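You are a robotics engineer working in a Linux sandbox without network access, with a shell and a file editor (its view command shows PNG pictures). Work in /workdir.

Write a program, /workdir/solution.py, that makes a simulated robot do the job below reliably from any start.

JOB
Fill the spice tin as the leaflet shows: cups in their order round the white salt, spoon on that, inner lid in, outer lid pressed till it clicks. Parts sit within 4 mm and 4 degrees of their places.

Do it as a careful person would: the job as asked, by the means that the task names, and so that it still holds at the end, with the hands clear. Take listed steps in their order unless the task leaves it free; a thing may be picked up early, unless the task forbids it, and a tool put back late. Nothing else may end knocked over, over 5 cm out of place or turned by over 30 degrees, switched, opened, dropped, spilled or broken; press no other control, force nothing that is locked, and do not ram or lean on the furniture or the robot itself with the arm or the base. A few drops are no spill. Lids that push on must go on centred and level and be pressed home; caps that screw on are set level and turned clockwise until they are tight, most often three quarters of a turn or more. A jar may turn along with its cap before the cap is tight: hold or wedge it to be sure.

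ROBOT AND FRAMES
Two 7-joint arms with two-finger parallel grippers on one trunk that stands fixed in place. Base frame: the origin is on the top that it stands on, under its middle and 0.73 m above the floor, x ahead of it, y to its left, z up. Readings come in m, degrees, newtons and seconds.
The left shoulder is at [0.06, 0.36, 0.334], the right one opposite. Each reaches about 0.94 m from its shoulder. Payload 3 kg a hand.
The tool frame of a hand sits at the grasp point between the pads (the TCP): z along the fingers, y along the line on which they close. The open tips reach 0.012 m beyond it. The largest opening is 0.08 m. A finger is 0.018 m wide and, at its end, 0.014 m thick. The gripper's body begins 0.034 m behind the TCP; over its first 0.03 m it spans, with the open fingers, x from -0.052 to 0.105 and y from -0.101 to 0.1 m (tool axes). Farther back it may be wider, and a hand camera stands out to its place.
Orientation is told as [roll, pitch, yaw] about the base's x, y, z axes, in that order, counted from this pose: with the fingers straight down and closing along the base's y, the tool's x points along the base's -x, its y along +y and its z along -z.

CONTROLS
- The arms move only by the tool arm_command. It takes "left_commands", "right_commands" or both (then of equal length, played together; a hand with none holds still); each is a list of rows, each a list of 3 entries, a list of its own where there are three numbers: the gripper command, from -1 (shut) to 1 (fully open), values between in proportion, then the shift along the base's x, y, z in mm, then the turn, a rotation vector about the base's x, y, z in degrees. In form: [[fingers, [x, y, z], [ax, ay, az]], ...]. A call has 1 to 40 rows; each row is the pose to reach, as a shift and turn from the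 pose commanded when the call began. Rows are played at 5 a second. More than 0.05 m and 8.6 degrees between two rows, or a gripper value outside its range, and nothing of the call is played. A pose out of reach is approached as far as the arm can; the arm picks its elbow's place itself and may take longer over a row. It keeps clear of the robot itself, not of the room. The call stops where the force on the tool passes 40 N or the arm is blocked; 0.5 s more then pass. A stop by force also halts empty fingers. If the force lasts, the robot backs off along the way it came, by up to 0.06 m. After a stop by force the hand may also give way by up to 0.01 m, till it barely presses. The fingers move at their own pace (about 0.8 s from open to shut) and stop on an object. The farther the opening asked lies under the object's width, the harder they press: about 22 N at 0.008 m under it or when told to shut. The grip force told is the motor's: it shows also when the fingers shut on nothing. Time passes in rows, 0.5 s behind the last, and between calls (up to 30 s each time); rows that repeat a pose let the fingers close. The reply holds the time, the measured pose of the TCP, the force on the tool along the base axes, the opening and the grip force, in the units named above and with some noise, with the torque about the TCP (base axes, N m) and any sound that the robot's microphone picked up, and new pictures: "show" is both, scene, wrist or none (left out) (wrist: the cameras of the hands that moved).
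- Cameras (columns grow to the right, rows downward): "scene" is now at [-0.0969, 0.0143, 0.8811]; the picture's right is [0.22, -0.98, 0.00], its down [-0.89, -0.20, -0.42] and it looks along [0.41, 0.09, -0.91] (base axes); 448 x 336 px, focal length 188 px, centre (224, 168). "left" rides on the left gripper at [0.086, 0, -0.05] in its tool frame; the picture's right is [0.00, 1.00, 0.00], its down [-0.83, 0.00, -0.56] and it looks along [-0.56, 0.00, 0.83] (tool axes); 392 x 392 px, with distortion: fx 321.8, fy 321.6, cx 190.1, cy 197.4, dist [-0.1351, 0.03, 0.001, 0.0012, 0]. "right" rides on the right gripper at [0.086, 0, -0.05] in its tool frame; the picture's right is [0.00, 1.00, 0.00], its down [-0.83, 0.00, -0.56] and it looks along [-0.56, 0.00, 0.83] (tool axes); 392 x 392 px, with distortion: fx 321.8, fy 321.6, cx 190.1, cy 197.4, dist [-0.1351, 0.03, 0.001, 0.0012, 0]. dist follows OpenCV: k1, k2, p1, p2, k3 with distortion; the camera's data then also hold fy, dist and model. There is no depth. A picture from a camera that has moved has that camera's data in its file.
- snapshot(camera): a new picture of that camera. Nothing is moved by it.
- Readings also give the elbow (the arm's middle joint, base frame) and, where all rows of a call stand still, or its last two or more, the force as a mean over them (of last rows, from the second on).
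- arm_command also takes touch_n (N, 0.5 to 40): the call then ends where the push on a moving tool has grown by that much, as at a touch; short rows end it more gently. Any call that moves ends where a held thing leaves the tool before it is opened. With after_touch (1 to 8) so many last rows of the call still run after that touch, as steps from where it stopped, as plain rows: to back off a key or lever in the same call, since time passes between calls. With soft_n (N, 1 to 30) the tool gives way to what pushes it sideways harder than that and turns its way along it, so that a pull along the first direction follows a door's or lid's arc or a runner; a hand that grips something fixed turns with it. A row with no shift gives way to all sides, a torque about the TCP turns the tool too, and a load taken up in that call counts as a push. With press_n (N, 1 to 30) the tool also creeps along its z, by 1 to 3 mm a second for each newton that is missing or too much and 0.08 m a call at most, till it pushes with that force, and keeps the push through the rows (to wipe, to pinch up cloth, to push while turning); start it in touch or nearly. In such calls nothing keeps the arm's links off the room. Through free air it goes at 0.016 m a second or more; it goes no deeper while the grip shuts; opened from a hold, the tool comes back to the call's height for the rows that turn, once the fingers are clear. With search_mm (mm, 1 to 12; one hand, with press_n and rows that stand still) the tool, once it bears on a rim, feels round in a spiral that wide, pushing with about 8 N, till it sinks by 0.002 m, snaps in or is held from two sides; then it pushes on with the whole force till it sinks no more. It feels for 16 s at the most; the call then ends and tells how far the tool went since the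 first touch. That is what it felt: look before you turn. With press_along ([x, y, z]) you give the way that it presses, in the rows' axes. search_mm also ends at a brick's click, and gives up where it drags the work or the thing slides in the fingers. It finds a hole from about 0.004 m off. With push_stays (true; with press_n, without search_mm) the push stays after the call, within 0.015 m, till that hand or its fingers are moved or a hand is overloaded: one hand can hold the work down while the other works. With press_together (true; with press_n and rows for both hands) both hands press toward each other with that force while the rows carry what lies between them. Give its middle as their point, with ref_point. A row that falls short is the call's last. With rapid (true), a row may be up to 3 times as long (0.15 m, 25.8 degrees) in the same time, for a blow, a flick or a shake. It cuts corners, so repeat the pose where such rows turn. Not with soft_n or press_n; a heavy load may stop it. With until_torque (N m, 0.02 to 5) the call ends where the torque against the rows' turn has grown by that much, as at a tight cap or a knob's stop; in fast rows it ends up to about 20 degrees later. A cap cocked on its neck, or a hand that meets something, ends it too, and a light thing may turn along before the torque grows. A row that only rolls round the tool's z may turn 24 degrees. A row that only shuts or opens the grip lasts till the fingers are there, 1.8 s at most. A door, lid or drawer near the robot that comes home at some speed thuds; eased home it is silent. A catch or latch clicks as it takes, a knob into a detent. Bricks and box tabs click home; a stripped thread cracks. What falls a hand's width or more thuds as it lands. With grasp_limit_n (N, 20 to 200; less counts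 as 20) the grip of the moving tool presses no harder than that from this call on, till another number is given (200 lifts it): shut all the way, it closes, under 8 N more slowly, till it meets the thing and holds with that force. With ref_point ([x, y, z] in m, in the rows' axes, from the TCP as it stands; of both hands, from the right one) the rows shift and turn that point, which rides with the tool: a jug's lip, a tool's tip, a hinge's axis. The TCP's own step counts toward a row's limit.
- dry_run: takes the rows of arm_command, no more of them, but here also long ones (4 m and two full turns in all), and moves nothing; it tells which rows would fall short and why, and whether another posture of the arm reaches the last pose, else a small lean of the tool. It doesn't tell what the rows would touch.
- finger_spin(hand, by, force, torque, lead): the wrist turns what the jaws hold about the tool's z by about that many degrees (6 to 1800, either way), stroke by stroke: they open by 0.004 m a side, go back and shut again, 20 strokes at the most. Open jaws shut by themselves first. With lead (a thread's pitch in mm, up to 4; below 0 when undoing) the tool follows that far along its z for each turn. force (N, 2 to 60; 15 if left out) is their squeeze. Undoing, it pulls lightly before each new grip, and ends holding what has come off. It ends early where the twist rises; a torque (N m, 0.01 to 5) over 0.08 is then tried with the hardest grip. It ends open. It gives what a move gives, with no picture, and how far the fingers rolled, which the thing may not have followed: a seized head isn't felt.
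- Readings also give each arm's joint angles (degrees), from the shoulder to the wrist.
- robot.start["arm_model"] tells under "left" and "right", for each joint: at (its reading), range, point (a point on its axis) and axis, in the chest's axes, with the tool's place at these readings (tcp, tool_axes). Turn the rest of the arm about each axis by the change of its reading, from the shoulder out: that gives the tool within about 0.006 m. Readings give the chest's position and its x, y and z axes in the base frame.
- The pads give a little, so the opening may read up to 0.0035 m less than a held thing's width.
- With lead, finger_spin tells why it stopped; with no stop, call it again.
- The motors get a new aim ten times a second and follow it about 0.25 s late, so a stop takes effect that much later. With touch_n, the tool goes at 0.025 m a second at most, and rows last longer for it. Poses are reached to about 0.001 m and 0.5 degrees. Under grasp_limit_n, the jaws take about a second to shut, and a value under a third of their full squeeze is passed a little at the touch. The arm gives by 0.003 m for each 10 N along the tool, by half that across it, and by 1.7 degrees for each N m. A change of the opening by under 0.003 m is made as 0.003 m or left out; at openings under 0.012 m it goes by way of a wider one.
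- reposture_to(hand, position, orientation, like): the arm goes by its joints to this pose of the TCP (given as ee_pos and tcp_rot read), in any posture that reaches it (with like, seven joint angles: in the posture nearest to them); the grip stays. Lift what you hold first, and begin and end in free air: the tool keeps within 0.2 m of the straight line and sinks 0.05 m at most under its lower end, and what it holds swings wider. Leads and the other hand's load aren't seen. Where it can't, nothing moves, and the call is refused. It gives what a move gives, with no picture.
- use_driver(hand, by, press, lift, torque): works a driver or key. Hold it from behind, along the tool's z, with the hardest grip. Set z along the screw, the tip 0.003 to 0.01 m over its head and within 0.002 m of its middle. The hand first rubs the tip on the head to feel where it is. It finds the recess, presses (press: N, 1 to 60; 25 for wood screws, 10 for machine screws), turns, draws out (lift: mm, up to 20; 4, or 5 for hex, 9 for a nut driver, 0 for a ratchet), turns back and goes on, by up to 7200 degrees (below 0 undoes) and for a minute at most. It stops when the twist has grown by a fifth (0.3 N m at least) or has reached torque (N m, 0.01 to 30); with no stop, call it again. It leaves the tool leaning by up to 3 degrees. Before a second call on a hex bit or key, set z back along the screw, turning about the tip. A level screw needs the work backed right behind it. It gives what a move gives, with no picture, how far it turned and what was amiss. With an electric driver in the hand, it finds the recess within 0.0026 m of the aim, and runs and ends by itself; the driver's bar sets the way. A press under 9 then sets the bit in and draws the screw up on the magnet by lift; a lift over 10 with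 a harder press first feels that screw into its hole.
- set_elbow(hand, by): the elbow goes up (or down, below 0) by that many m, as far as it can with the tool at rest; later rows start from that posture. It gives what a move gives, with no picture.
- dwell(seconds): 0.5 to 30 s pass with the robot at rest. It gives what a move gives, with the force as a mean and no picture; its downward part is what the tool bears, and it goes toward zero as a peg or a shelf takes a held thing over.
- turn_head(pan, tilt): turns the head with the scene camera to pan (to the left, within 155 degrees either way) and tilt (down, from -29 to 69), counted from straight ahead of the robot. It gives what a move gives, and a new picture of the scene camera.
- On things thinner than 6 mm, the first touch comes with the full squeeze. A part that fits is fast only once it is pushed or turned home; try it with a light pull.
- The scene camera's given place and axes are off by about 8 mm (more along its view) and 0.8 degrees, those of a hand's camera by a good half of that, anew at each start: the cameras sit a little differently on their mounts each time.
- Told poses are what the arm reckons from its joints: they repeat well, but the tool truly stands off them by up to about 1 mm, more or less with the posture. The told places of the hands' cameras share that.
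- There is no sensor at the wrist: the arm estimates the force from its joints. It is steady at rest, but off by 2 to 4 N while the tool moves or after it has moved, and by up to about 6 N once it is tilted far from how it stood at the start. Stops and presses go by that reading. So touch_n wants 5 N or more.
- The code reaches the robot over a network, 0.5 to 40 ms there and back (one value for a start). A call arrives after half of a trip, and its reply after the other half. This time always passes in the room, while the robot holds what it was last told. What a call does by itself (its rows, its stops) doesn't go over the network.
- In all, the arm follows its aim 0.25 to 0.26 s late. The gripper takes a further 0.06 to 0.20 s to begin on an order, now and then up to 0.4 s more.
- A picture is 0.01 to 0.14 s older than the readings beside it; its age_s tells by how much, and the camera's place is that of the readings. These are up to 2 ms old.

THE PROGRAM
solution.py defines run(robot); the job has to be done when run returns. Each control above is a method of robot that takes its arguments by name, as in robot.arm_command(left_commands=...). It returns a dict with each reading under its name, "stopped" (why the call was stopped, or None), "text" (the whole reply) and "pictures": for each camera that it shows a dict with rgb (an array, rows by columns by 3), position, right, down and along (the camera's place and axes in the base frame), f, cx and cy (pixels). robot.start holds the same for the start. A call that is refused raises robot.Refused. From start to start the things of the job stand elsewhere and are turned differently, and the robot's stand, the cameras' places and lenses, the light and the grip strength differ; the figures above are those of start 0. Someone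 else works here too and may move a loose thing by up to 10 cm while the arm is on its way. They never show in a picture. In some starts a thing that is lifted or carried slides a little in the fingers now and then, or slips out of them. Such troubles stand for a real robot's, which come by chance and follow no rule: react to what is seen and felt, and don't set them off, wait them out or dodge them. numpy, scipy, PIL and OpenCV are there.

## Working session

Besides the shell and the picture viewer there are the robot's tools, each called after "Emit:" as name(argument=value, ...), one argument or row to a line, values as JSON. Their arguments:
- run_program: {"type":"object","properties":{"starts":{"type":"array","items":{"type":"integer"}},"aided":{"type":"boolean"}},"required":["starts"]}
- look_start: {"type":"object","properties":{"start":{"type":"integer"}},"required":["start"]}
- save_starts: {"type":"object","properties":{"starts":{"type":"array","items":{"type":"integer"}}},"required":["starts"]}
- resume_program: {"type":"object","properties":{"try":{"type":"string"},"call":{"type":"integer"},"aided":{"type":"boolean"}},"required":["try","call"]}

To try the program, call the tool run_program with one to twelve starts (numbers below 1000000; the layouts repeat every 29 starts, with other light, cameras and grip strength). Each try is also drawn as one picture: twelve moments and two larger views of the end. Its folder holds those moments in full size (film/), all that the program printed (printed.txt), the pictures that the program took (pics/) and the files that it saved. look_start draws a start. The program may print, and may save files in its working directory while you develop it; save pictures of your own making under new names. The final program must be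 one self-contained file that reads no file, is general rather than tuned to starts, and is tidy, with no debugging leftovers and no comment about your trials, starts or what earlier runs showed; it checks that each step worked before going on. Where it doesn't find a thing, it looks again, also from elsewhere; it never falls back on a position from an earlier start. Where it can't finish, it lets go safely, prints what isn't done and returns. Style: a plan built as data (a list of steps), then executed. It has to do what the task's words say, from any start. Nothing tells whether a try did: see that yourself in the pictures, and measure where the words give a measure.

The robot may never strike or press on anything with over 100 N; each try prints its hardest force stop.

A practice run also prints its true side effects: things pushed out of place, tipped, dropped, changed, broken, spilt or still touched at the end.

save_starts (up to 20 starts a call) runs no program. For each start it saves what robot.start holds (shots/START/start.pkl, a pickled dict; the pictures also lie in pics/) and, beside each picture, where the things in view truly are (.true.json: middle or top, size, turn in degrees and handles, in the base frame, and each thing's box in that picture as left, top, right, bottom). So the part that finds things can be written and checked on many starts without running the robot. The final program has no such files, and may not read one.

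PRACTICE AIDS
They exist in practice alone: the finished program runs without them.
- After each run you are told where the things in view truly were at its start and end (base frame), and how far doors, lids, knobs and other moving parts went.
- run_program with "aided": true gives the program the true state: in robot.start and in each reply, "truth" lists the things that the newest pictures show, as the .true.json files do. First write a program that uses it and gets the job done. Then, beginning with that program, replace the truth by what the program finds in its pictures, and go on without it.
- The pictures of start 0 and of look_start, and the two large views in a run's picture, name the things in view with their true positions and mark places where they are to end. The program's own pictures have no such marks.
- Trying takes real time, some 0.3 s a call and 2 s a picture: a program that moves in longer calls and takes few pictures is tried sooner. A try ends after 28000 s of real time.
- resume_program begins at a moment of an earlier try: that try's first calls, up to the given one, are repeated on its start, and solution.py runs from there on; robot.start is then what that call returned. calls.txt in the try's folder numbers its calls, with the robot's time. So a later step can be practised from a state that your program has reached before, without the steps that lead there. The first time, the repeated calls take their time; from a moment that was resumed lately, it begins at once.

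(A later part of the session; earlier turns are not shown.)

Emit:
run_program(
  starts=[152,153,154,155,156,157,158,159,160,161,162,163],
)

```text
start 152: the program ran to its end; ended at 557 s after 330 calls; force stops 0; side effects: none; picture: runs/068_start152/film.png
truly, at the start (base frame, m): spice tin middle [0.365, -0.117, 0.047], turned 83.0 degrees; salt cup middle [0.519, 0.149, 0.031], turned -13.0 degrees; turmeric cup middle [0.253, 0.117, 0.031], turned -124.0 degrees; nigella cup middle [0.171, 0.07, 0.031], turned 2.0 degrees; chilli cup middle [0.348, 0.041, 0.031], turned -2.0 degrees; fennel cup middle [0.194, -0.162, 0.031], turned 28.0 degrees; rock salt cup middle [0.431, 0.115, 0.031], turned -90.0 degrees; cumin cup middle [0.341, 0.115, 0.031], turned -90.0 degrees; inner lid middle [0.443, -0.312, 0.023], turned -90.0 degrees; glass-topped lid middle [0.247, -0.486, 0.031], turned -97.0 degrees; spice tin leaflet middle [0.646, -0.12, 0.133], turned -90.0 degrees; teal styling board middle [0.351, -0.12, 0.006], turned -90.0 degrees
truly, at the end (base frame, m): spice tin middle [0.365, -0.118, 0.047], turned 83.0 degrees; salt cup middle [0.367, -0.117, 0.035], turned -45.0 degrees; turmeric cup middle [0.423, -0.117, 0.035], turned -72.0 degrees; nigella cup middle [0.396, -0.166, 0.035], turned 9.0 degrees; chilli cup middle [0.338, -0.166, 0.035], turned -74.0 degrees; fennel cup middle [0.309, -0.119, 0.035], turned 42.0 degrees; rock salt cup middle [0.338, -0.069, 0.035], turned -117.0 degrees; cumin cup middle [0.395, -0.068, 0.035], turned -168.0 degrees; spice spoon middle [0.366, -0.116, 0.041], turned -90.0 degrees; inner lid middle [0.367, -0.119, 0.065], turned -44.0 degrees; glass-topped lid middle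 [0.365, -0.118, 0.091], turned -25.0 degrees; red towel middle [0.271, 0.378, 0.025], its own corners [[0.364, 0.306, 0.001], [0.257, 0.398, 0.001], [0.221, 0.312, 0.001], [0.352, 0.422, 0.001]], 21% lying open
The tin is filled and closed.

start 153: the program ran to its end; ended at 770 s after 461 calls; force stops 0; side effects: none; picture: runs/068_start153/film.png
truly, at the start (base frame, m): spice tin middle [0.346, 0.08, 0.047], turned -90.0 degrees; salt cup middle [0.473, 0.492, 0.025], turned -165.0 degrees; turmeric cup middle [0.147, 0.255, 0.027], turned 64.0 degrees; nigella cup middle [0.51, 0.398, 0.031], turned -94.0 degrees; chilli cup middle [0.382, 0.234, 0.031], turned 117.0 degrees; fennel cup middle [0.187, 0.342, 0.031], turned 3.0 degrees; rock salt cup middle [0.203, 0.155, 0.031], turned 175.0 degrees; cumin cup middle [0.377, 0.327, 0.031], turned -161.0 degrees; inner lid middle [0.443, -0.112, 0.023], turned -90.0 degrees; glass-topped lid middle [0.216, -0.144, 0.031], turned -169.0 degrees; red towel middle [0.271, 0.578, 0.025], its own corners [[0.364, 0.506, 0.001], [0.257, 0.598, 0.001], [0.221, 0.512, 0.001], [0.352, 0.622, 0.001]], 21% lying open
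truly, at the end (base frame, m): spice tin middle [0.347, 0.08, 0.047], turned -90.0 degrees; salt cup middle [0.347, 0.08, 0.035], turned -171.0 degrees; turmeric cup middle [0.405, 0.081, 0.035], turned 142.0 degrees; nigella cup middle [0.376, 0.031, 0.035], turned -158.0 degrees; chilli cup middle [0.318, 0.031, 0.035], turned 63.0 degrees; fennel cup middle [0.292, 0.081, 0.035], turned 55.0 degrees; rock salt cup middle [0.319, 0.13, 0.035], turned 95.0 degrees; cumin cup middle [0.374, 0.128, 0.035], turned 85.0 degrees; spice spoon middle [0.347, 0.08, 0.041], turned -90.0 degrees; inner lid middle [0.348, 0.08, 0.065], turned -83.0 degrees; glass-topped lid middle [0.347, 0.08, 0.091], turned -141.0 degrees; red towel middle [0.271, 0.578, 0.025], its own corners [[0.364, 0.506, 0.001], [0.257, 0.598, 0.001], [0.221, 0.512, 0.001], [0.352, 0.622, 0.001]], 21% lying open
Trouble: the hand did not get to the rock salt
The tin is filled and closed.

start 154: the program ran to its end; ended at 718 s after 429 calls; force stops 0; side effects: none; picture: runs/068_start154/film.png
truly, at the start (base frame, m): spice tin middle [0.348, -0.013, 0.047], turned -92.0 degrees; salt cup middle [0.404, 0.369, 0.031], turned 58.0 degrees; turmeric cup middle [0.149, 0.141, 0.031], turned 52.0 degrees; nigella cup middle [0.294, 0.321, 0.031], turned 180.0 degrees; chilli cup middle [0.335, 0.13, 0.031], turned -41.0 degrees; fennel cup middle [0.507, 0.348, 0.031], turned -72.0 degrees; rock salt cup middle [0.414, 0.271, 0.031], turned 17.0 degrees; cumin cup middle [0.327, 0.224, 0.031], turned -90.0 degrees; spice spoon middle [0.237, 0.314, 0.025], turned -90.0 degrees; inner lid middle [0.427, -0.204, 0.023], turned -90.0 degrees; glass-topped lid middle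 [0.229, -0.259, 0.031], turned -2.0 degrees; spice tin leaflet middle [0.642, -0.033, 0.133], turned -91.0 degrees; red towel middle [0.271, 0.478, 0.025], its own corners [[0.364, 0.406, 0.001], [0.257, 0.498, 0.001], [0.221, 0.412, 0.001], [0.352, 0.522, 0.001]], 21% lying open; teal styling board middle [0.336, -0.011, 0.006], turned -90.0 degrees
truly, at the end (base frame, m): spice tin middle [0.348, -0.013, 0.047], turned -92.0 degrees; salt cup middle [0.349, -0.014, 0.035], turned 6.0 degrees; turmeric cup middle [0.405, -0.013, 0.035], turned -24.0 degrees; nigella cup middle [0.377, -0.062, 0.035], turned -124.0 degrees; chilli cup middle [0.319, -0.062, 0.035], turned -106.0 degrees; fennel cup middle [0.292, -0.013, 0.035], turned -70.0 degrees; rock salt cup middle [0.32, 0.036, 0.035], turned -28.0 degrees; cumin cup middle [0.377, 0.035, 0.035], turned 177.0 degrees; spice spoon middle [0.349, -0.012, 0.041], turned -88.0 degrees; inner lid middle [0.349, -0.014, 0.065], turned -101.0 degrees; glass-topped lid middle [0.348, -0.013, 0.091], turned 18.0 degrees; red towel middle [0.271, 0.478, 0.025], its own corners [[0.364, 0.406, 0.001], [0.257, 0.498, 0.001], [0.221, 0.412, 0.001], [0.352, 0.522, 0.001]], 21% lying open
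Trouble: the left arm did not get through: stopped in row 4 (left hand): the held thing left the tool; the commanded pose is now the measured one
The tin is filled and closed.

start 155: the program ran to its end; ended at 651 s after 393 calls; force stops 0; side effects: none; picture: runs/068_start155/film.png
truly, at the start (base frame, m): spice tin middle [0.31, -0.107, 0.047], turned 174.0 degrees; salt cup middle [0.431, 0.2, 0.031], turned -90.0 degrees; turmeric cup middle [0.254, 0.118, 0.031], turned 128.0 degrees; nigella cup middle [0.427, 0.111, 0.031], turned 107.0 degrees; chilli cup middle [0.473, 0.023, 0.031], turned -86.0 degrees; fennel cup middle [0.528, 0.191, 0.031], turned -171.0 degrees; rock salt cup middle [0.446, 0.288, 0.026], turned 170.0 degrees; cumin cup middle [0.148, 0.106, 0.027], turned 42.0 degrees; inner lid middle [0.443, -0.312, 0.023], turned -90.0 degrees; glass-topped lid middle [0.251, -0.434, 0.031], turned 90.0 degrees; spice tin leaflet middle [0.652, -0.096, 0.133], turned -90.0 degrees; teal styling board middle [0.351, -0.12, 0.006], turned -90.0 degrees; red towel middle [0.271, 0.378, 0.025], its own corners [[0.364, 0.306, 0.001], [0.257, 0.398, 0.001], [0.221, 0.312, 0.001], [0.351, 0.423, 0.001]], 21% lying open
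truly, at the end (base frame, m): spice tin middle [0.311, -0.106, 0.047], turned 174.0 degrees; salt cup middle [0.311, -0.107, 0.035], turned -127.0 degrees; turmeric cup middle [0.367, -0.105, 0.035], turned 177.0 degrees; nigella cup middle [0.339, -0.154, 0.035], turned 81.0 degrees; chilli cup middle [0.282, -0.154, 0.035], turned 178.0 degrees; fennel cup middle [0.254, -0.106, 0.035], turned -151.0 degrees; rock salt cup middle [0.282, -0.056, 0.035], turned 151.0 degrees; cumin cup middle [0.339, -0.056, 0.035], turned -12.0 degrees; spice spoon middle [0.311, -0.105, 0.041], turned -89.0 degrees; inner lid middle [0.312, -0.104, 0.065], turned -52.0 degrees; glass-topped lid middle [0.311, -0.106, 0.091], turned 156.0 degrees; red towel middle [0.271, 0.378, 0.025], its own corners [[0.364, 0.306, 0.001], [0.257, 0.398, 0.001], [0.221, 0.312, 0.001], [0.351, 0.423, 0.001]], 21% lying open
The tin is filled and closed.

start 156: the program ran to its end; ended at 615 s after 358 calls; force stops 0; side effects: none; picture: runs/068_start156/film.png
truly, at the start (base frame, m): spice tin middle [0.344, 0.105, 0.047], turned -90.0 degrees; salt cup middle [0.338, 0.432, 0.031], turned 168.0 degrees; turmeric cup middle [0.51, 0.425, 0.031], turned 15.0 degrees; nigella cup middle [0.426, 0.348, 0.031], turned 54.0 degrees; chilli cup middle [0.49, 0.159, 0.031], turned -150.0 degrees; fennel cup middle [0.182, 0.07, 0.031], turned -170.0 degrees; rock salt cup middle [0.182, 0.252, 0.031], turned -163.0 degrees; inner lid middle [0.437, -0.088, 0.023], turned -90.0 degrees; glass-topped lid middle [0.208, -0.134, 0.031], turned 39.0 degrees; red towel middle [0.271, 0.578, 0.025], its own corners [[0.364, 0.506, 0.001], [0.257, 0.598, 0.001], [0.221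, 0.512, 0.001], [0.352, 0.622, 0.001]], 21% lying open
truly, at the end (base frame, m): spice tin middle [0.344, 0.105, 0.047], turned -90.0 degrees; salt cup middle [0.345, 0.104, 0.035], turned 111.0 degrees; turmeric cup middle [0.401, 0.105, 0.035], turned 7.0 degrees; nigella cup middle [0.372, 0.056, 0.035], turned -4.0 degrees; chilli cup middle [0.317, 0.056, 0.035], turned 100.0 degrees; fennel cup middle [0.288, 0.105, 0.035], turned -147.0 degrees; rock salt cup middle [0.317, 0.153, 0.035], turned 134.0 degrees; cumin cup middle [0.373, 0.153, 0.035], turned -121.0 degrees; spice spoon middle [0.343, 0.106, 0.041], turned -90.0 degrees; inner lid middle [0.344, 0.105, 0.065], turned -82.0 degrees; glass-topped lid middle [0.344, 0.105, 0.091], turned 70.0 degrees; red towel middle [0.271, 0.578, 0.025], its own corners [[0.364, 0.506, 0.001], [0.257, 0.598, 0.001], [0.221, 0.512, 0.001], [0.352, 0.623, 0.001]], 21% lying open
The tin is filled and closed.

start 157: the program ran to its end; ended at 691 s after 431 calls; force stops 0; side effects: none; picture: runs/068_start157/film.png
truly, at the start (base frame, m): spice tin middle [0.341, -0.118, 0.047], turned -90.0 degrees; salt cup middle [0.488, 0.164, 0.031], turned 15.0 degrees; turmeric cup middle [0.208, -0.088, 0.031], turned 11.0 degrees; nigella cup middle [0.351, 0.193, 0.031], turned -70.0 degrees; chilli cup middle [0.406, 0.078, 0.031], turned 43.0 degrees; fennel cup middle [0.205, 0.027, 0.031], turned -121.0 degrees; rock salt cup middle [0.456, 0.289, 0.026], turned 4.0 degrees; cumin cup middle [0.158, 0.166, 0.031], turned -10.0 degrees; inner lid middle [0.439, -0.31, 0.023], turned -90.0 degrees; glass-topped lid middle [0.235, -0.323, 0.031], turned -174.0 degrees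; spice tin leaflet middle [0.646, -0.12, 0.133], turned -90.0 degrees; teal styling board middle [0.346, -0.118, 0.006], turned -90.0 degrees; red towel middle [0.271, 0.378, 0.025], its own corners [[0.364, 0.306, 0.001], [0.257, 0.398, 0.001], [0.221, 0.312, 0.001], [0.351, 0.423, 0.001]], 21% lying open
truly, at the end (base frame, m): spice tin middle [0.401, -0.056, 0.047], turned -89.0 degrees; salt cup middle [0.401, -0.057, 0.035], turned -11.0 degrees; turmeric cup middle [0.457, -0.056, 0.035], turned 52.0 degrees; nigella cup middle [0.429, -0.104, 0.035], turned -100.0 degrees; chilli cup middle [0.372, -0.105, 0.035], turned -7.0 degrees; fennel cup middle [0.344, -0.055, 0.035], turned -54.0 degrees; rock salt cup middle [0.373, -0.007, 0.035], turned -16.0 degrees; cumin cup middle [0.429, -0.007, 0.035], turned -68.0 degrees; spice spoon middle [0.401, -0.055, 0.041], turned -89.0 degrees; inner lid middle [0.402, -0.056, 0.065], turned -80.0 degrees; glass-topped lid middle [0.401, -0.056, 0.091], turned -144.0 degrees; red towel middle [0.271, 0.378, 0.025], its own corners [[0.364, 0.306, 0.001], [0.257, 0.398, 0.001], [0.221, 0.312, 0.001], [0.351, 0.423, 0.001]], 21% lying open
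Trouble: the tin's rim was not seen well enough
The tin is filled and closed.

start 158: the program ran to its end; ended at 881 s after 530 calls; force stops 0; side effects: none; picture: runs/068_start158/film.png
truly, at the start (base frame, m): spice tin middle [0.346, 0.08, 0.047], turned -90.0 degrees; salt cup middle [0.186, 0.341, 0.031], turned 112.0 degrees; turmeric cup middle [0.147, 0.121, 0.027], turned -43.0 degrees; nigella cup middle [0.455, 0.435, 0.031], turned -41.0 degrees; chilli cup middle [0.346, 0.224, 0.031], turned 87.0 degrees; fennel cup middle [0.213, 0.237, 0.031], turned -177.0 degrees; rock salt cup middle [0.455, 0.32, 0.031], turned 62.0 degrees; cumin cup middle [0.282, 0.31, 0.031], turned -6.0 degrees; inner lid middle [0.433, -0.144, 0.023], turned 75.0 degrees; glass-topped lid middle [0.203, -0.164, 0.031], turned 1.0 degrees; red towel middle [0.271, 0.578, 0.025], its own corners [[0.364, 0.506, 0.001], [0.257, 0.598, 0.001], [0.221, 0.512, 0.001], [0.352, 0.622, 0.001]], 21% lying open
truly, at the end (base frame, m): spice tin middle [0.346, 0.08, 0.047], turned -90.0 degrees; salt cup middle [0.346, 0.079, 0.035], turned 122.0 degrees; turmeric cup middle [0.404, 0.081, 0.035], turned -3.0 degrees; nigella cup middle [0.375, 0.031, 0.035], turned -113.0 degrees; chilli cup middle [0.317, 0.03, 0.035], turned 38.0 degrees; fennel cup middle [0.291, 0.081, 0.035], turned -91.0 degrees; rock salt cup middle [0.318, 0.129, 0.035], turned 6.0 degrees; cumin cup middle [0.374, 0.129, 0.035], turned -113.0 degrees; spice spoon middle [0.346, 0.082, 0.041], turned -90.0 degrees; inner lid middle [0.348, 0.078, 0.065], turned 81.0 degrees; glass-topped lid middle [0.346, 0.08, 0.091], turned 32.0 degrees; red towel middle [0.271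, 0.578, 0.025], its own corners [[0.364, 0.506, 0.001], [0.257, 0.598, 0.001], [0.221, 0.512, 0.001], [0.352, 0.622, 0.001]], 21% lying open
Trouble: the left arm did not get through: stopped in row 21 (left hand): the held thing left the tool; the commanded pose is now the measured one
Trouble: the left arm did not get through: stopped in row 4 (left hand): the held thing left the tool; the commanded pose is now the measured one
The tin is filled and closed.

start 159: the program ran to its end; ended at 807 s after 512 calls; force stops 0; side effects: none; picture: runs/068_start159/film.png
truly, at the start (base frame, m): spice tin middle [0.353, 0.042, 0.047], turned -173.0 degrees; salt cup middle [0.515, 0.329, 0.031], turned 127.0 degrees; turmeric cup middle [0.448, 0.434, 0.027], turned -38.0 degrees; nigella cup middle [0.167, 0.214, 0.031], turned 177.0 degrees; chilli cup middle [0.382, 0.228, 0.031], turned 42.0 degrees; fennel cup middle [0.198, 0.11, 0.031], turned -110.0 degrees; rock salt cup middle [0.382, 0.322, 0.031], turned -77.0 degrees; cumin cup middle [0.175, 0.297, 0.031], turned 93.0 degrees; inner lid middle [0.443, -0.162, 0.023], turned -90.0 degrees; glass-topped lid middle [0.2, -0.182, 0.031], turned -100.0 degrees; red towel middle [0.271, 0.528, 0.025], its own corners [[0.364, 0.456, 0.001], [0.257, 0.548, 0.001], [0.221, 0.462, 0.001], [0.352, 0.572, 0.001]], 21% lying open
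truly, at the end (base frame, m): spice tin middle [0.449, 0.024, 0.047], turned -171.0 degrees; salt cup middle [0.45, 0.024, 0.035], turned 89.0 degrees; turmeric cup middle [0.507, 0.024, 0.035], turned -73.0 degrees; nigella cup middle [0.478, -0.025, 0.035], turned 179.0 degrees; chilli cup middle [0.422, -0.025, 0.035], turned -56.0 degrees; fennel cup middle [0.394, 0.025, 0.035], turned -48.0 degrees; rock salt cup middle [0.422, 0.073, 0.035], turned -129.0 degrees; cumin cup middle [0.478, 0.072, 0.035], turned 3.0 degrees; spice spoon middle [0.45, 0.024, 0.041], turned -90.0 degrees; inner lid middle [0.451, 0.024, 0.065], turned -75.0 degrees; glass-topped lid middle [0.449, 0.024, 0.091], turned -65.0 degrees; red towel middle [0.271, 0.528, 0.025], its own corners [[0.364, 0.456, 0.001], [0.257, 0.548, 0.001], [0.221, 0.462, 0.001], [0.352, 0.572, 0.001]], 21% lying open
Trouble: the tin's rim was not seen well enough
Trouble: the inner lid does not go down into its place
The tin is filled and closed.

start 160: the program ran to its end; ended at 700 s after 429 calls; force stops 0; side effects: none; picture: runs/068_start160/film.png
truly, at the start (base frame, m): spice tin middle [0.34, -0.011, 0.047], turned -89.0 degrees; salt cup middle [0.163, 0.281, 0.031], turned -75.0 degrees; turmeric cup middle [0.143, 0.041, 0.028], turned 11.0 degrees; nigella cup middle [0.337, 0.256, 0.031], turned 162.0 degrees; chilli cup middle [0.332, 0.146, 0.031], turned -159.0 degrees; fennel cup middle [0.162, 0.136, 0.031], turned -148.0 degrees; rock salt cup middle [0.479, 0.229, 0.031], turned 20.0 degrees; cumin cup middle [0.444, 0.396, 0.026], turned -90.0 degrees; inner lid middle [0.439, -0.202, 0.023], turned -89.0 degrees; glass-topped lid middle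 [0.263, -0.297, 0.031], turned -89.0 degrees; spice tin leaflet middle [0.646, -0.02, 0.133], turned -90.0 degrees; red towel middle [0.271, 0.478, 0.025], its own corners [[0.364, 0.406, 0.001], [0.257, 0.498, 0.001], [0.221, 0.412, 0.001], [0.352, 0.522, 0.001]], 21% lying open
truly, at the end (base frame, m): spice tin middle [0.341, -0.011, 0.047], turned -89.0 degrees; salt cup middle [0.342, -0.011, 0.035], turned 25.0 degrees; turmeric cup middle [0.398, -0.01, 0.035], turned 21.0 degrees; nigella cup middle [0.37, -0.06, 0.035], turned 124.0 degrees; chilli cup middle [0.312, -0.06, 0.035], turned 134.0 degrees; fennel cup middle [0.285, -0.01, 0.035], turned -98.0 degrees; rock salt cup middle [0.313, 0.038, 0.035], turned -22.0 degrees; cumin cup middle [0.368, 0.038, 0.035], turned 175.0 degrees; spice spoon middle [0.341, -0.009, 0.041], turned -90.0 degrees; inner lid middle [0.341, -0.011, 0.065], turned -86.0 degrees; glass-topped lid middle [0.341, -0.011, 0.091], turned -55.0 degrees; red towel middle [0.271, 0.478, 0.025], its own corners [[0.364, 0.406, 0.001], [0.257, 0.498, 0.001], [0.221, 0.412, 0.001], [0.352, 0.522, 0.001]], 21% lying open
The tin is filled and closed.

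start 161: the program ran to its end; ended at 791 s after 481 calls; force stops 0; side effects: none; picture: runs/068_start161/film.png
truly, at the start (base frame, m): spice tin middle [0.333, -0.14, 0.047], turned -91.0 degrees; salt cup middle [0.221, 0.107, 0.031], turned -105.0 degrees; turmeric cup middle [0.139, -0.025, 0.028], turned 49.0 degrees; nigella cup middle [0.353, 0.208, 0.031], turned -104.0 degrees; chilli cup middle [0.448, 0.05, 0.031], turned 175.0 degrees; fennel cup middle [0.161, -0.156, 0.031], turned 29.0 degrees; rock salt cup middle [0.475, 0.266, 0.026], turned 155.0 degrees; cumin cup middle [0.494, 0.151, 0.031], turned 126.0 degrees; spice spoon middle [0.243, 0.187, 0.025], turned -91.0 degrees; inner lid middle [0.426, -0.333, 0.023], turned -91.0 degrees; glass-topped lid middle [0.217, -0.515, 0.029], turned 84.0 degrees; spice tin leaflet middle [0.646, -0.12, 0.133], turned -90.0 degrees; teal styling board middle [0.338, -0.14, 0.006], turned -91.0 degrees
truly, at the end (base frame, m): spice tin middle [0.333, -0.139, 0.047], turned -91.0 degrees; salt cup middle [0.334, -0.141, 0.035], turned -114.0 degrees; turmeric cup middle [0.391, -0.139, 0.035], turned 94.0 degrees; nigella cup middle [0.362, -0.187, 0.035], turned -137.0 degrees; chilli cup middle [0.306, -0.188, 0.035], turned 94.0 degrees; fennel cup middle [0.278, -0.138, 0.035], turned 63.0 degrees; rock salt cup middle [0.306, -0.09, 0.035], turned 122.0 degrees; cumin cup middle [0.363, -0.09, 0.035], turned 33.0 degrees; spice spoon middle [0.334, -0.139, 0.041], turned -89.0 degrees; inner lid middle [0.334, -0.141, 0.065], turned -57.0 degrees; glass-topped lid middle [0.333, -0.139, 0.091], turned 135.0 degrees; red towel middle [0.271, 0.378, 0.025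], its own corners [[0.364, 0.306, 0.001], [0.257, 0.398, 0.001], [0.221, 0.312, 0.001], [0.352, 0.422, 0.001]], 21% lying open
Trouble: the salt is not where it was
The tin is filled and closed.

start 162: the program ran to its end; ended at 972 s after 598 calls; force stops 0; side effects: none; picture: runs/068_start162/film.png
truly, at the start (base frame, m): spice tin middle [0.337, 0.047, 0.047], turned -91.0 degrees; salt cup middle [0.143, 0.238, 0.027], turned -54.0 degrees; turmeric cup middle [0.265, 0.206, 0.031], turned -89.0 degrees; nigella cup middle [0.187, 0.338, 0.031], turned 5.0 degrees; chilli cup middle [0.368, 0.184, 0.031], turned 122.0 degrees; fennel cup middle [0.246, 0.283, 0.031], turned -91.0 degrees; rock salt cup middle [0.385, 0.287, 0.031], turned -125.0 degrees; cumin cup middle [0.18, 0.156, 0.031], turned 97.0 degrees; inner lid middle [0.431, -0.147, 0.023], turned -91.0 degrees; glass-topped lid middle [0.252, -0.237, 0.031], turned -91.0 degrees; red towel middle [0.271, 0.528, 0.025], its own corners [[0.364, 0.456, 0.001], [0.257, 0.548, 0.001], [0.221, 0.462, 0.001], [0.352, 0.572, 0.001]], 21% lying open; spice tin leaflet middle [0.646, 0.03, 0.133], turned -90.0 degrees
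truly, at the end (base frame, m): spice tin middle [0.337, 0.046, 0.047], turned -91.0 degrees; salt cup middle [0.338, 0.046, 0.035], turned -29.0 degrees; turmeric cup middle [0.395, 0.046, 0.035], turned -42.0 degrees; nigella cup middle [0.366, -0.003, 0.035], turned -49.0 degrees; chilli cup middle [0.31, -0.003, 0.035], turned 76.0 degrees; fennel cup middle [0.281, 0.045, 0.035], turned -68.0 degrees; rock salt cup middle [0.31, 0.095, 0.035], turned -173.0 degrees; cumin cup middle [0.366, 0.095, 0.035], turned -8.0 degrees; spice spoon middle [0.338, 0.048, 0.041], turned -90.0 degrees; inner lid middle [0.338, 0.046, 0.065], turned -86.0 degrees; glass-topped lid middle [0.337, 0.046, 0.091], turned -66.0 degrees; red towel middle [0.271, 0.528, 0.025], its own corners [[0.364, 0.456, 0.001], [0.257, 0.548, 0.001], [0.221, 0.462, 0.001], [0.352, 0.572, 0.001]], 21% lying open
Trouble: the left arm did not get through: stopped in row 4 (left hand): the held thing left the tool; the commanded pose is now the measured one
Trouble: the left arm did not get through: stopped in row 10 (left hand): the held thing left the tool; the commanded pose is now the measured one
Trouble: the left arm did not get through: stopped in row 4 (left hand): the held thing left the tool; the commanded pose is now the measured one
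The tin is filled and closed.

start 163: the program ran to its end; ended at 798 s after 479 calls; force stops 0; side effects: none; picture: runs/068_start163/film.png
truly, at the start (base frame, m): spice tin middle [0.335, 0.064, 0.047], turned -91.0 degrees; salt cup middle [0.425, 0.425, 0.031], turned -92.0 degrees; turmeric cup middle [0.16, 0.056, 0.031], turned 145.0 degrees; nigella cup middle [0.328, 0.409, 0.031], turned 76.0 degrees; chilli cup middle [0.468, 0.109, 0.031], turned 0.0 degrees; fennel cup middle [0.52, 0.366, 0.031], turned 130.0 degrees; rock salt cup middle [0.256, 0.26, 0.031], turned -119.0 degrees; cumin cup middle [0.176, 0.299, 0.031], turned -73.0 degrees; inner lid middle [0.428, -0.131, 0.023], turned -91.0 degrees; glass-topped lid middle [0.217, -0.201, 0.031], turned -167.0 degrees; red towel middle [0.271, 0.578, 0.025], its own corners [[0.364, 0.506, 0.001], [0.257, 0.598, 0.001], [0.221, 0.512, 0.001], [0.352, 0.622, 0.001]], 21% lying open
truly, at the end (base frame, m): spice tin middle [0.336, 0.064, 0.047], turned -91.0 degrees; salt cup middle [0.335, 0.063, 0.035], turned -151.0 degrees; turmeric cup middle [0.393, 0.065, 0.035], turned -142.0 degrees; nigella cup middle [0.364, 0.014, 0.035], turned 53.0 degrees; chilli cup middle [0.308, 0.016, 0.035], turned -118.0 degrees; fennel cup middle [0.28, 0.064, 0.035], turned 130.0 degrees; rock salt cup middle [0.309, 0.113, 0.035], turned -153.0 degrees; cumin cup middle [0.365, 0.113, 0.035], turned 109.0 degrees; spice spoon middle [0.334, 0.065, 0.041], turned -91.0 degrees; inner lid middle [0.337, 0.064, 0.065], turned -86.0 degrees; glass-topped lid middle [0.336, 0.064, 0.091], turned -141.0 degrees; red towel middle [0.271, 0.578, 0.025], its own corners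 [[0.364, 0.506, 0.001], [0.257, 0.598, 0.001], [0.221, 0.512, 0.001], [0.352, 0.622, 0.001]], 21% lying open
Trouble: the turmeric is not where it was
Trouble: the rock salt is not where it was
The tin is filled and closed.
```

```bash
cd /workdir; ls runs/068_start152; cat > ver.py <<'EOF'
import re,sys,numpy as np
B={"salt":None,"turmeric":0,"nigella":-60,"chilli":-120,"fennel":180,"rock salt":120,"cumin":60}
rows={
152:[(.365,-.118),(.367,-.117),(.423,-.117),(.396,-.166),(.338,-.166),(.309,-.119),(.338,-.069),(.395,-.068),(.366,-.116),(.367,-.119),(.365,-.118)],
153:[(.347,.08),(.347,.08),(.405,.081),(.376,.031),(.318,.031),(.292,.081),(.319,.13),(.374,.128),(.347,.08),(.348,.08),(.347,.08)],
154:[(.348,-.013),(.349,-.014),(.405,-.013),(.377,-.062),(.319,-.062),(.292,-.013),(.32,.036),(.377,.035),(.349,-.012),(.349,-.014),(.348,-.013)],
155:[(.311,-.106),(.311,-.107),(.367,-.105),(.339,-.154),(.282,-.154),(.254,-.106),(.282,-.056),(.339,-.056),(.311,-.105),(.312,-.104),(.311,-.106)],
156:[(.344,.105),(.345,.104),(.401,.105),(.372,.056),(.317,.056),(.288,.105),(.317,.153),(.373,.153),(.343,.106),(.344,.105),(.344,.105)],
157:[(.401,-.056),(.401,-.057),(.457,-.056),(.429,-.104),(.372,-.105),(.344,-.055),(.373,-.007),(.429,-.007),(.401,-.055),(.402,-.056),(.401,-.056)],
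158:[(.346,.08),(.346,.079),(.404,.081),(.375,.031),(.317,.03),(.291,.081),(.318,.129),(.374,.129),(.346,.082),(.348,.078),(.346,.08)],
159:[(.449,.024),(.45,.024),(.507,.024),(.478,-.025),(.422,-.025),(.394,.025),(.422,.073),(.478,.072),(.45,.024),(.451,.024),(.449,.024)],
160:[(.341,-.011),(.342,-.011),(.398,-.01),(.37,-.06),(.312,-.06),(.285,-.01),(.313,.038),(.368,.038),(.341,-.009),(.341,-.011),(.341,-.011)],
161:[(.333,-.139),(.334,-.141),(.391,-.139),(.362,-.187),(.306,-.188),(.278,-.138),(.306,-.09),(.363,-.09),(.334,-.139),(.334,-.141),(.333,-.139)],
162:[(.337,.046),(.338,.046),(.395,.046),(.366,-.003),(.31,-.003),(.281,.045),(.31,.095),(.366,.095),(.338,.048),(.338,.046),(.337,.046)],
163:[(.336,.064),(.335,.063),(.393,.065),(.364,.014),(.308,.016),(.28,.064),(.309,.113),(.365,.113),(.334,.065),(.337,.064),(.336,.064)]}
for s,r in rows.items():
    r=np.array(r);t=r[0]
    want=[t if b is None else t+.0565*np.array([np.cos(np.radians(b)),np.sin(np.radians(b))]) for b in B.values()]+[t,t,t]
    print(s,np.round(1000*np.linalg.norm(r[1:]-want,axis=1),1))
EOF
python3 ver.py
```

```text
calls.txt
film
film.png
pics
printed.txt
solution.py
152 [2.2 1.8 2.9 1.6 1.1 1.3 2.1 2.2 2.2 0. ]
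153 [0.  1.8 0.8 0.8 1.8 1.1 1.6 0.  1.  0. ]
154 [1.4 0.5 0.8 0.8 0.5 0.3 1.2 1.4 1.4 0. ]
155 [1.  1.1 1.  1.2 0.5 1.3 1.1 1.  2.2 0. ]
156 [1.4 0.5 0.3 1.3 0.5 1.6 1.2 1.4 0.  0. ]
157 [1.  0.5 1.  0.8 1.1 0.3 0.3 1.  1.  0. ]
158 [1.  1.8 0.8 1.3 1.8 0.3 0.3 2.  2.8 0. ]
159 [1.  1.5 0.8 1.3 1.8 1.3 1.2 1.  2.  0. ]
160 [1.  1.1 0.8 0.8 1.1 0.3 1.3 2.  0.  0. ]
161 [2.2 1.5 1.2 1.3 1.8 1.3 1.8 1.  2.2 0. ]
162 [1.  1.5 0.8 1.3 1.1 1.3 0.8 2.2 1.  0. ]
163 [1.4 1.1 1.1 1.  0.5 1.3 0.8 2.2 1.  0. ]
```

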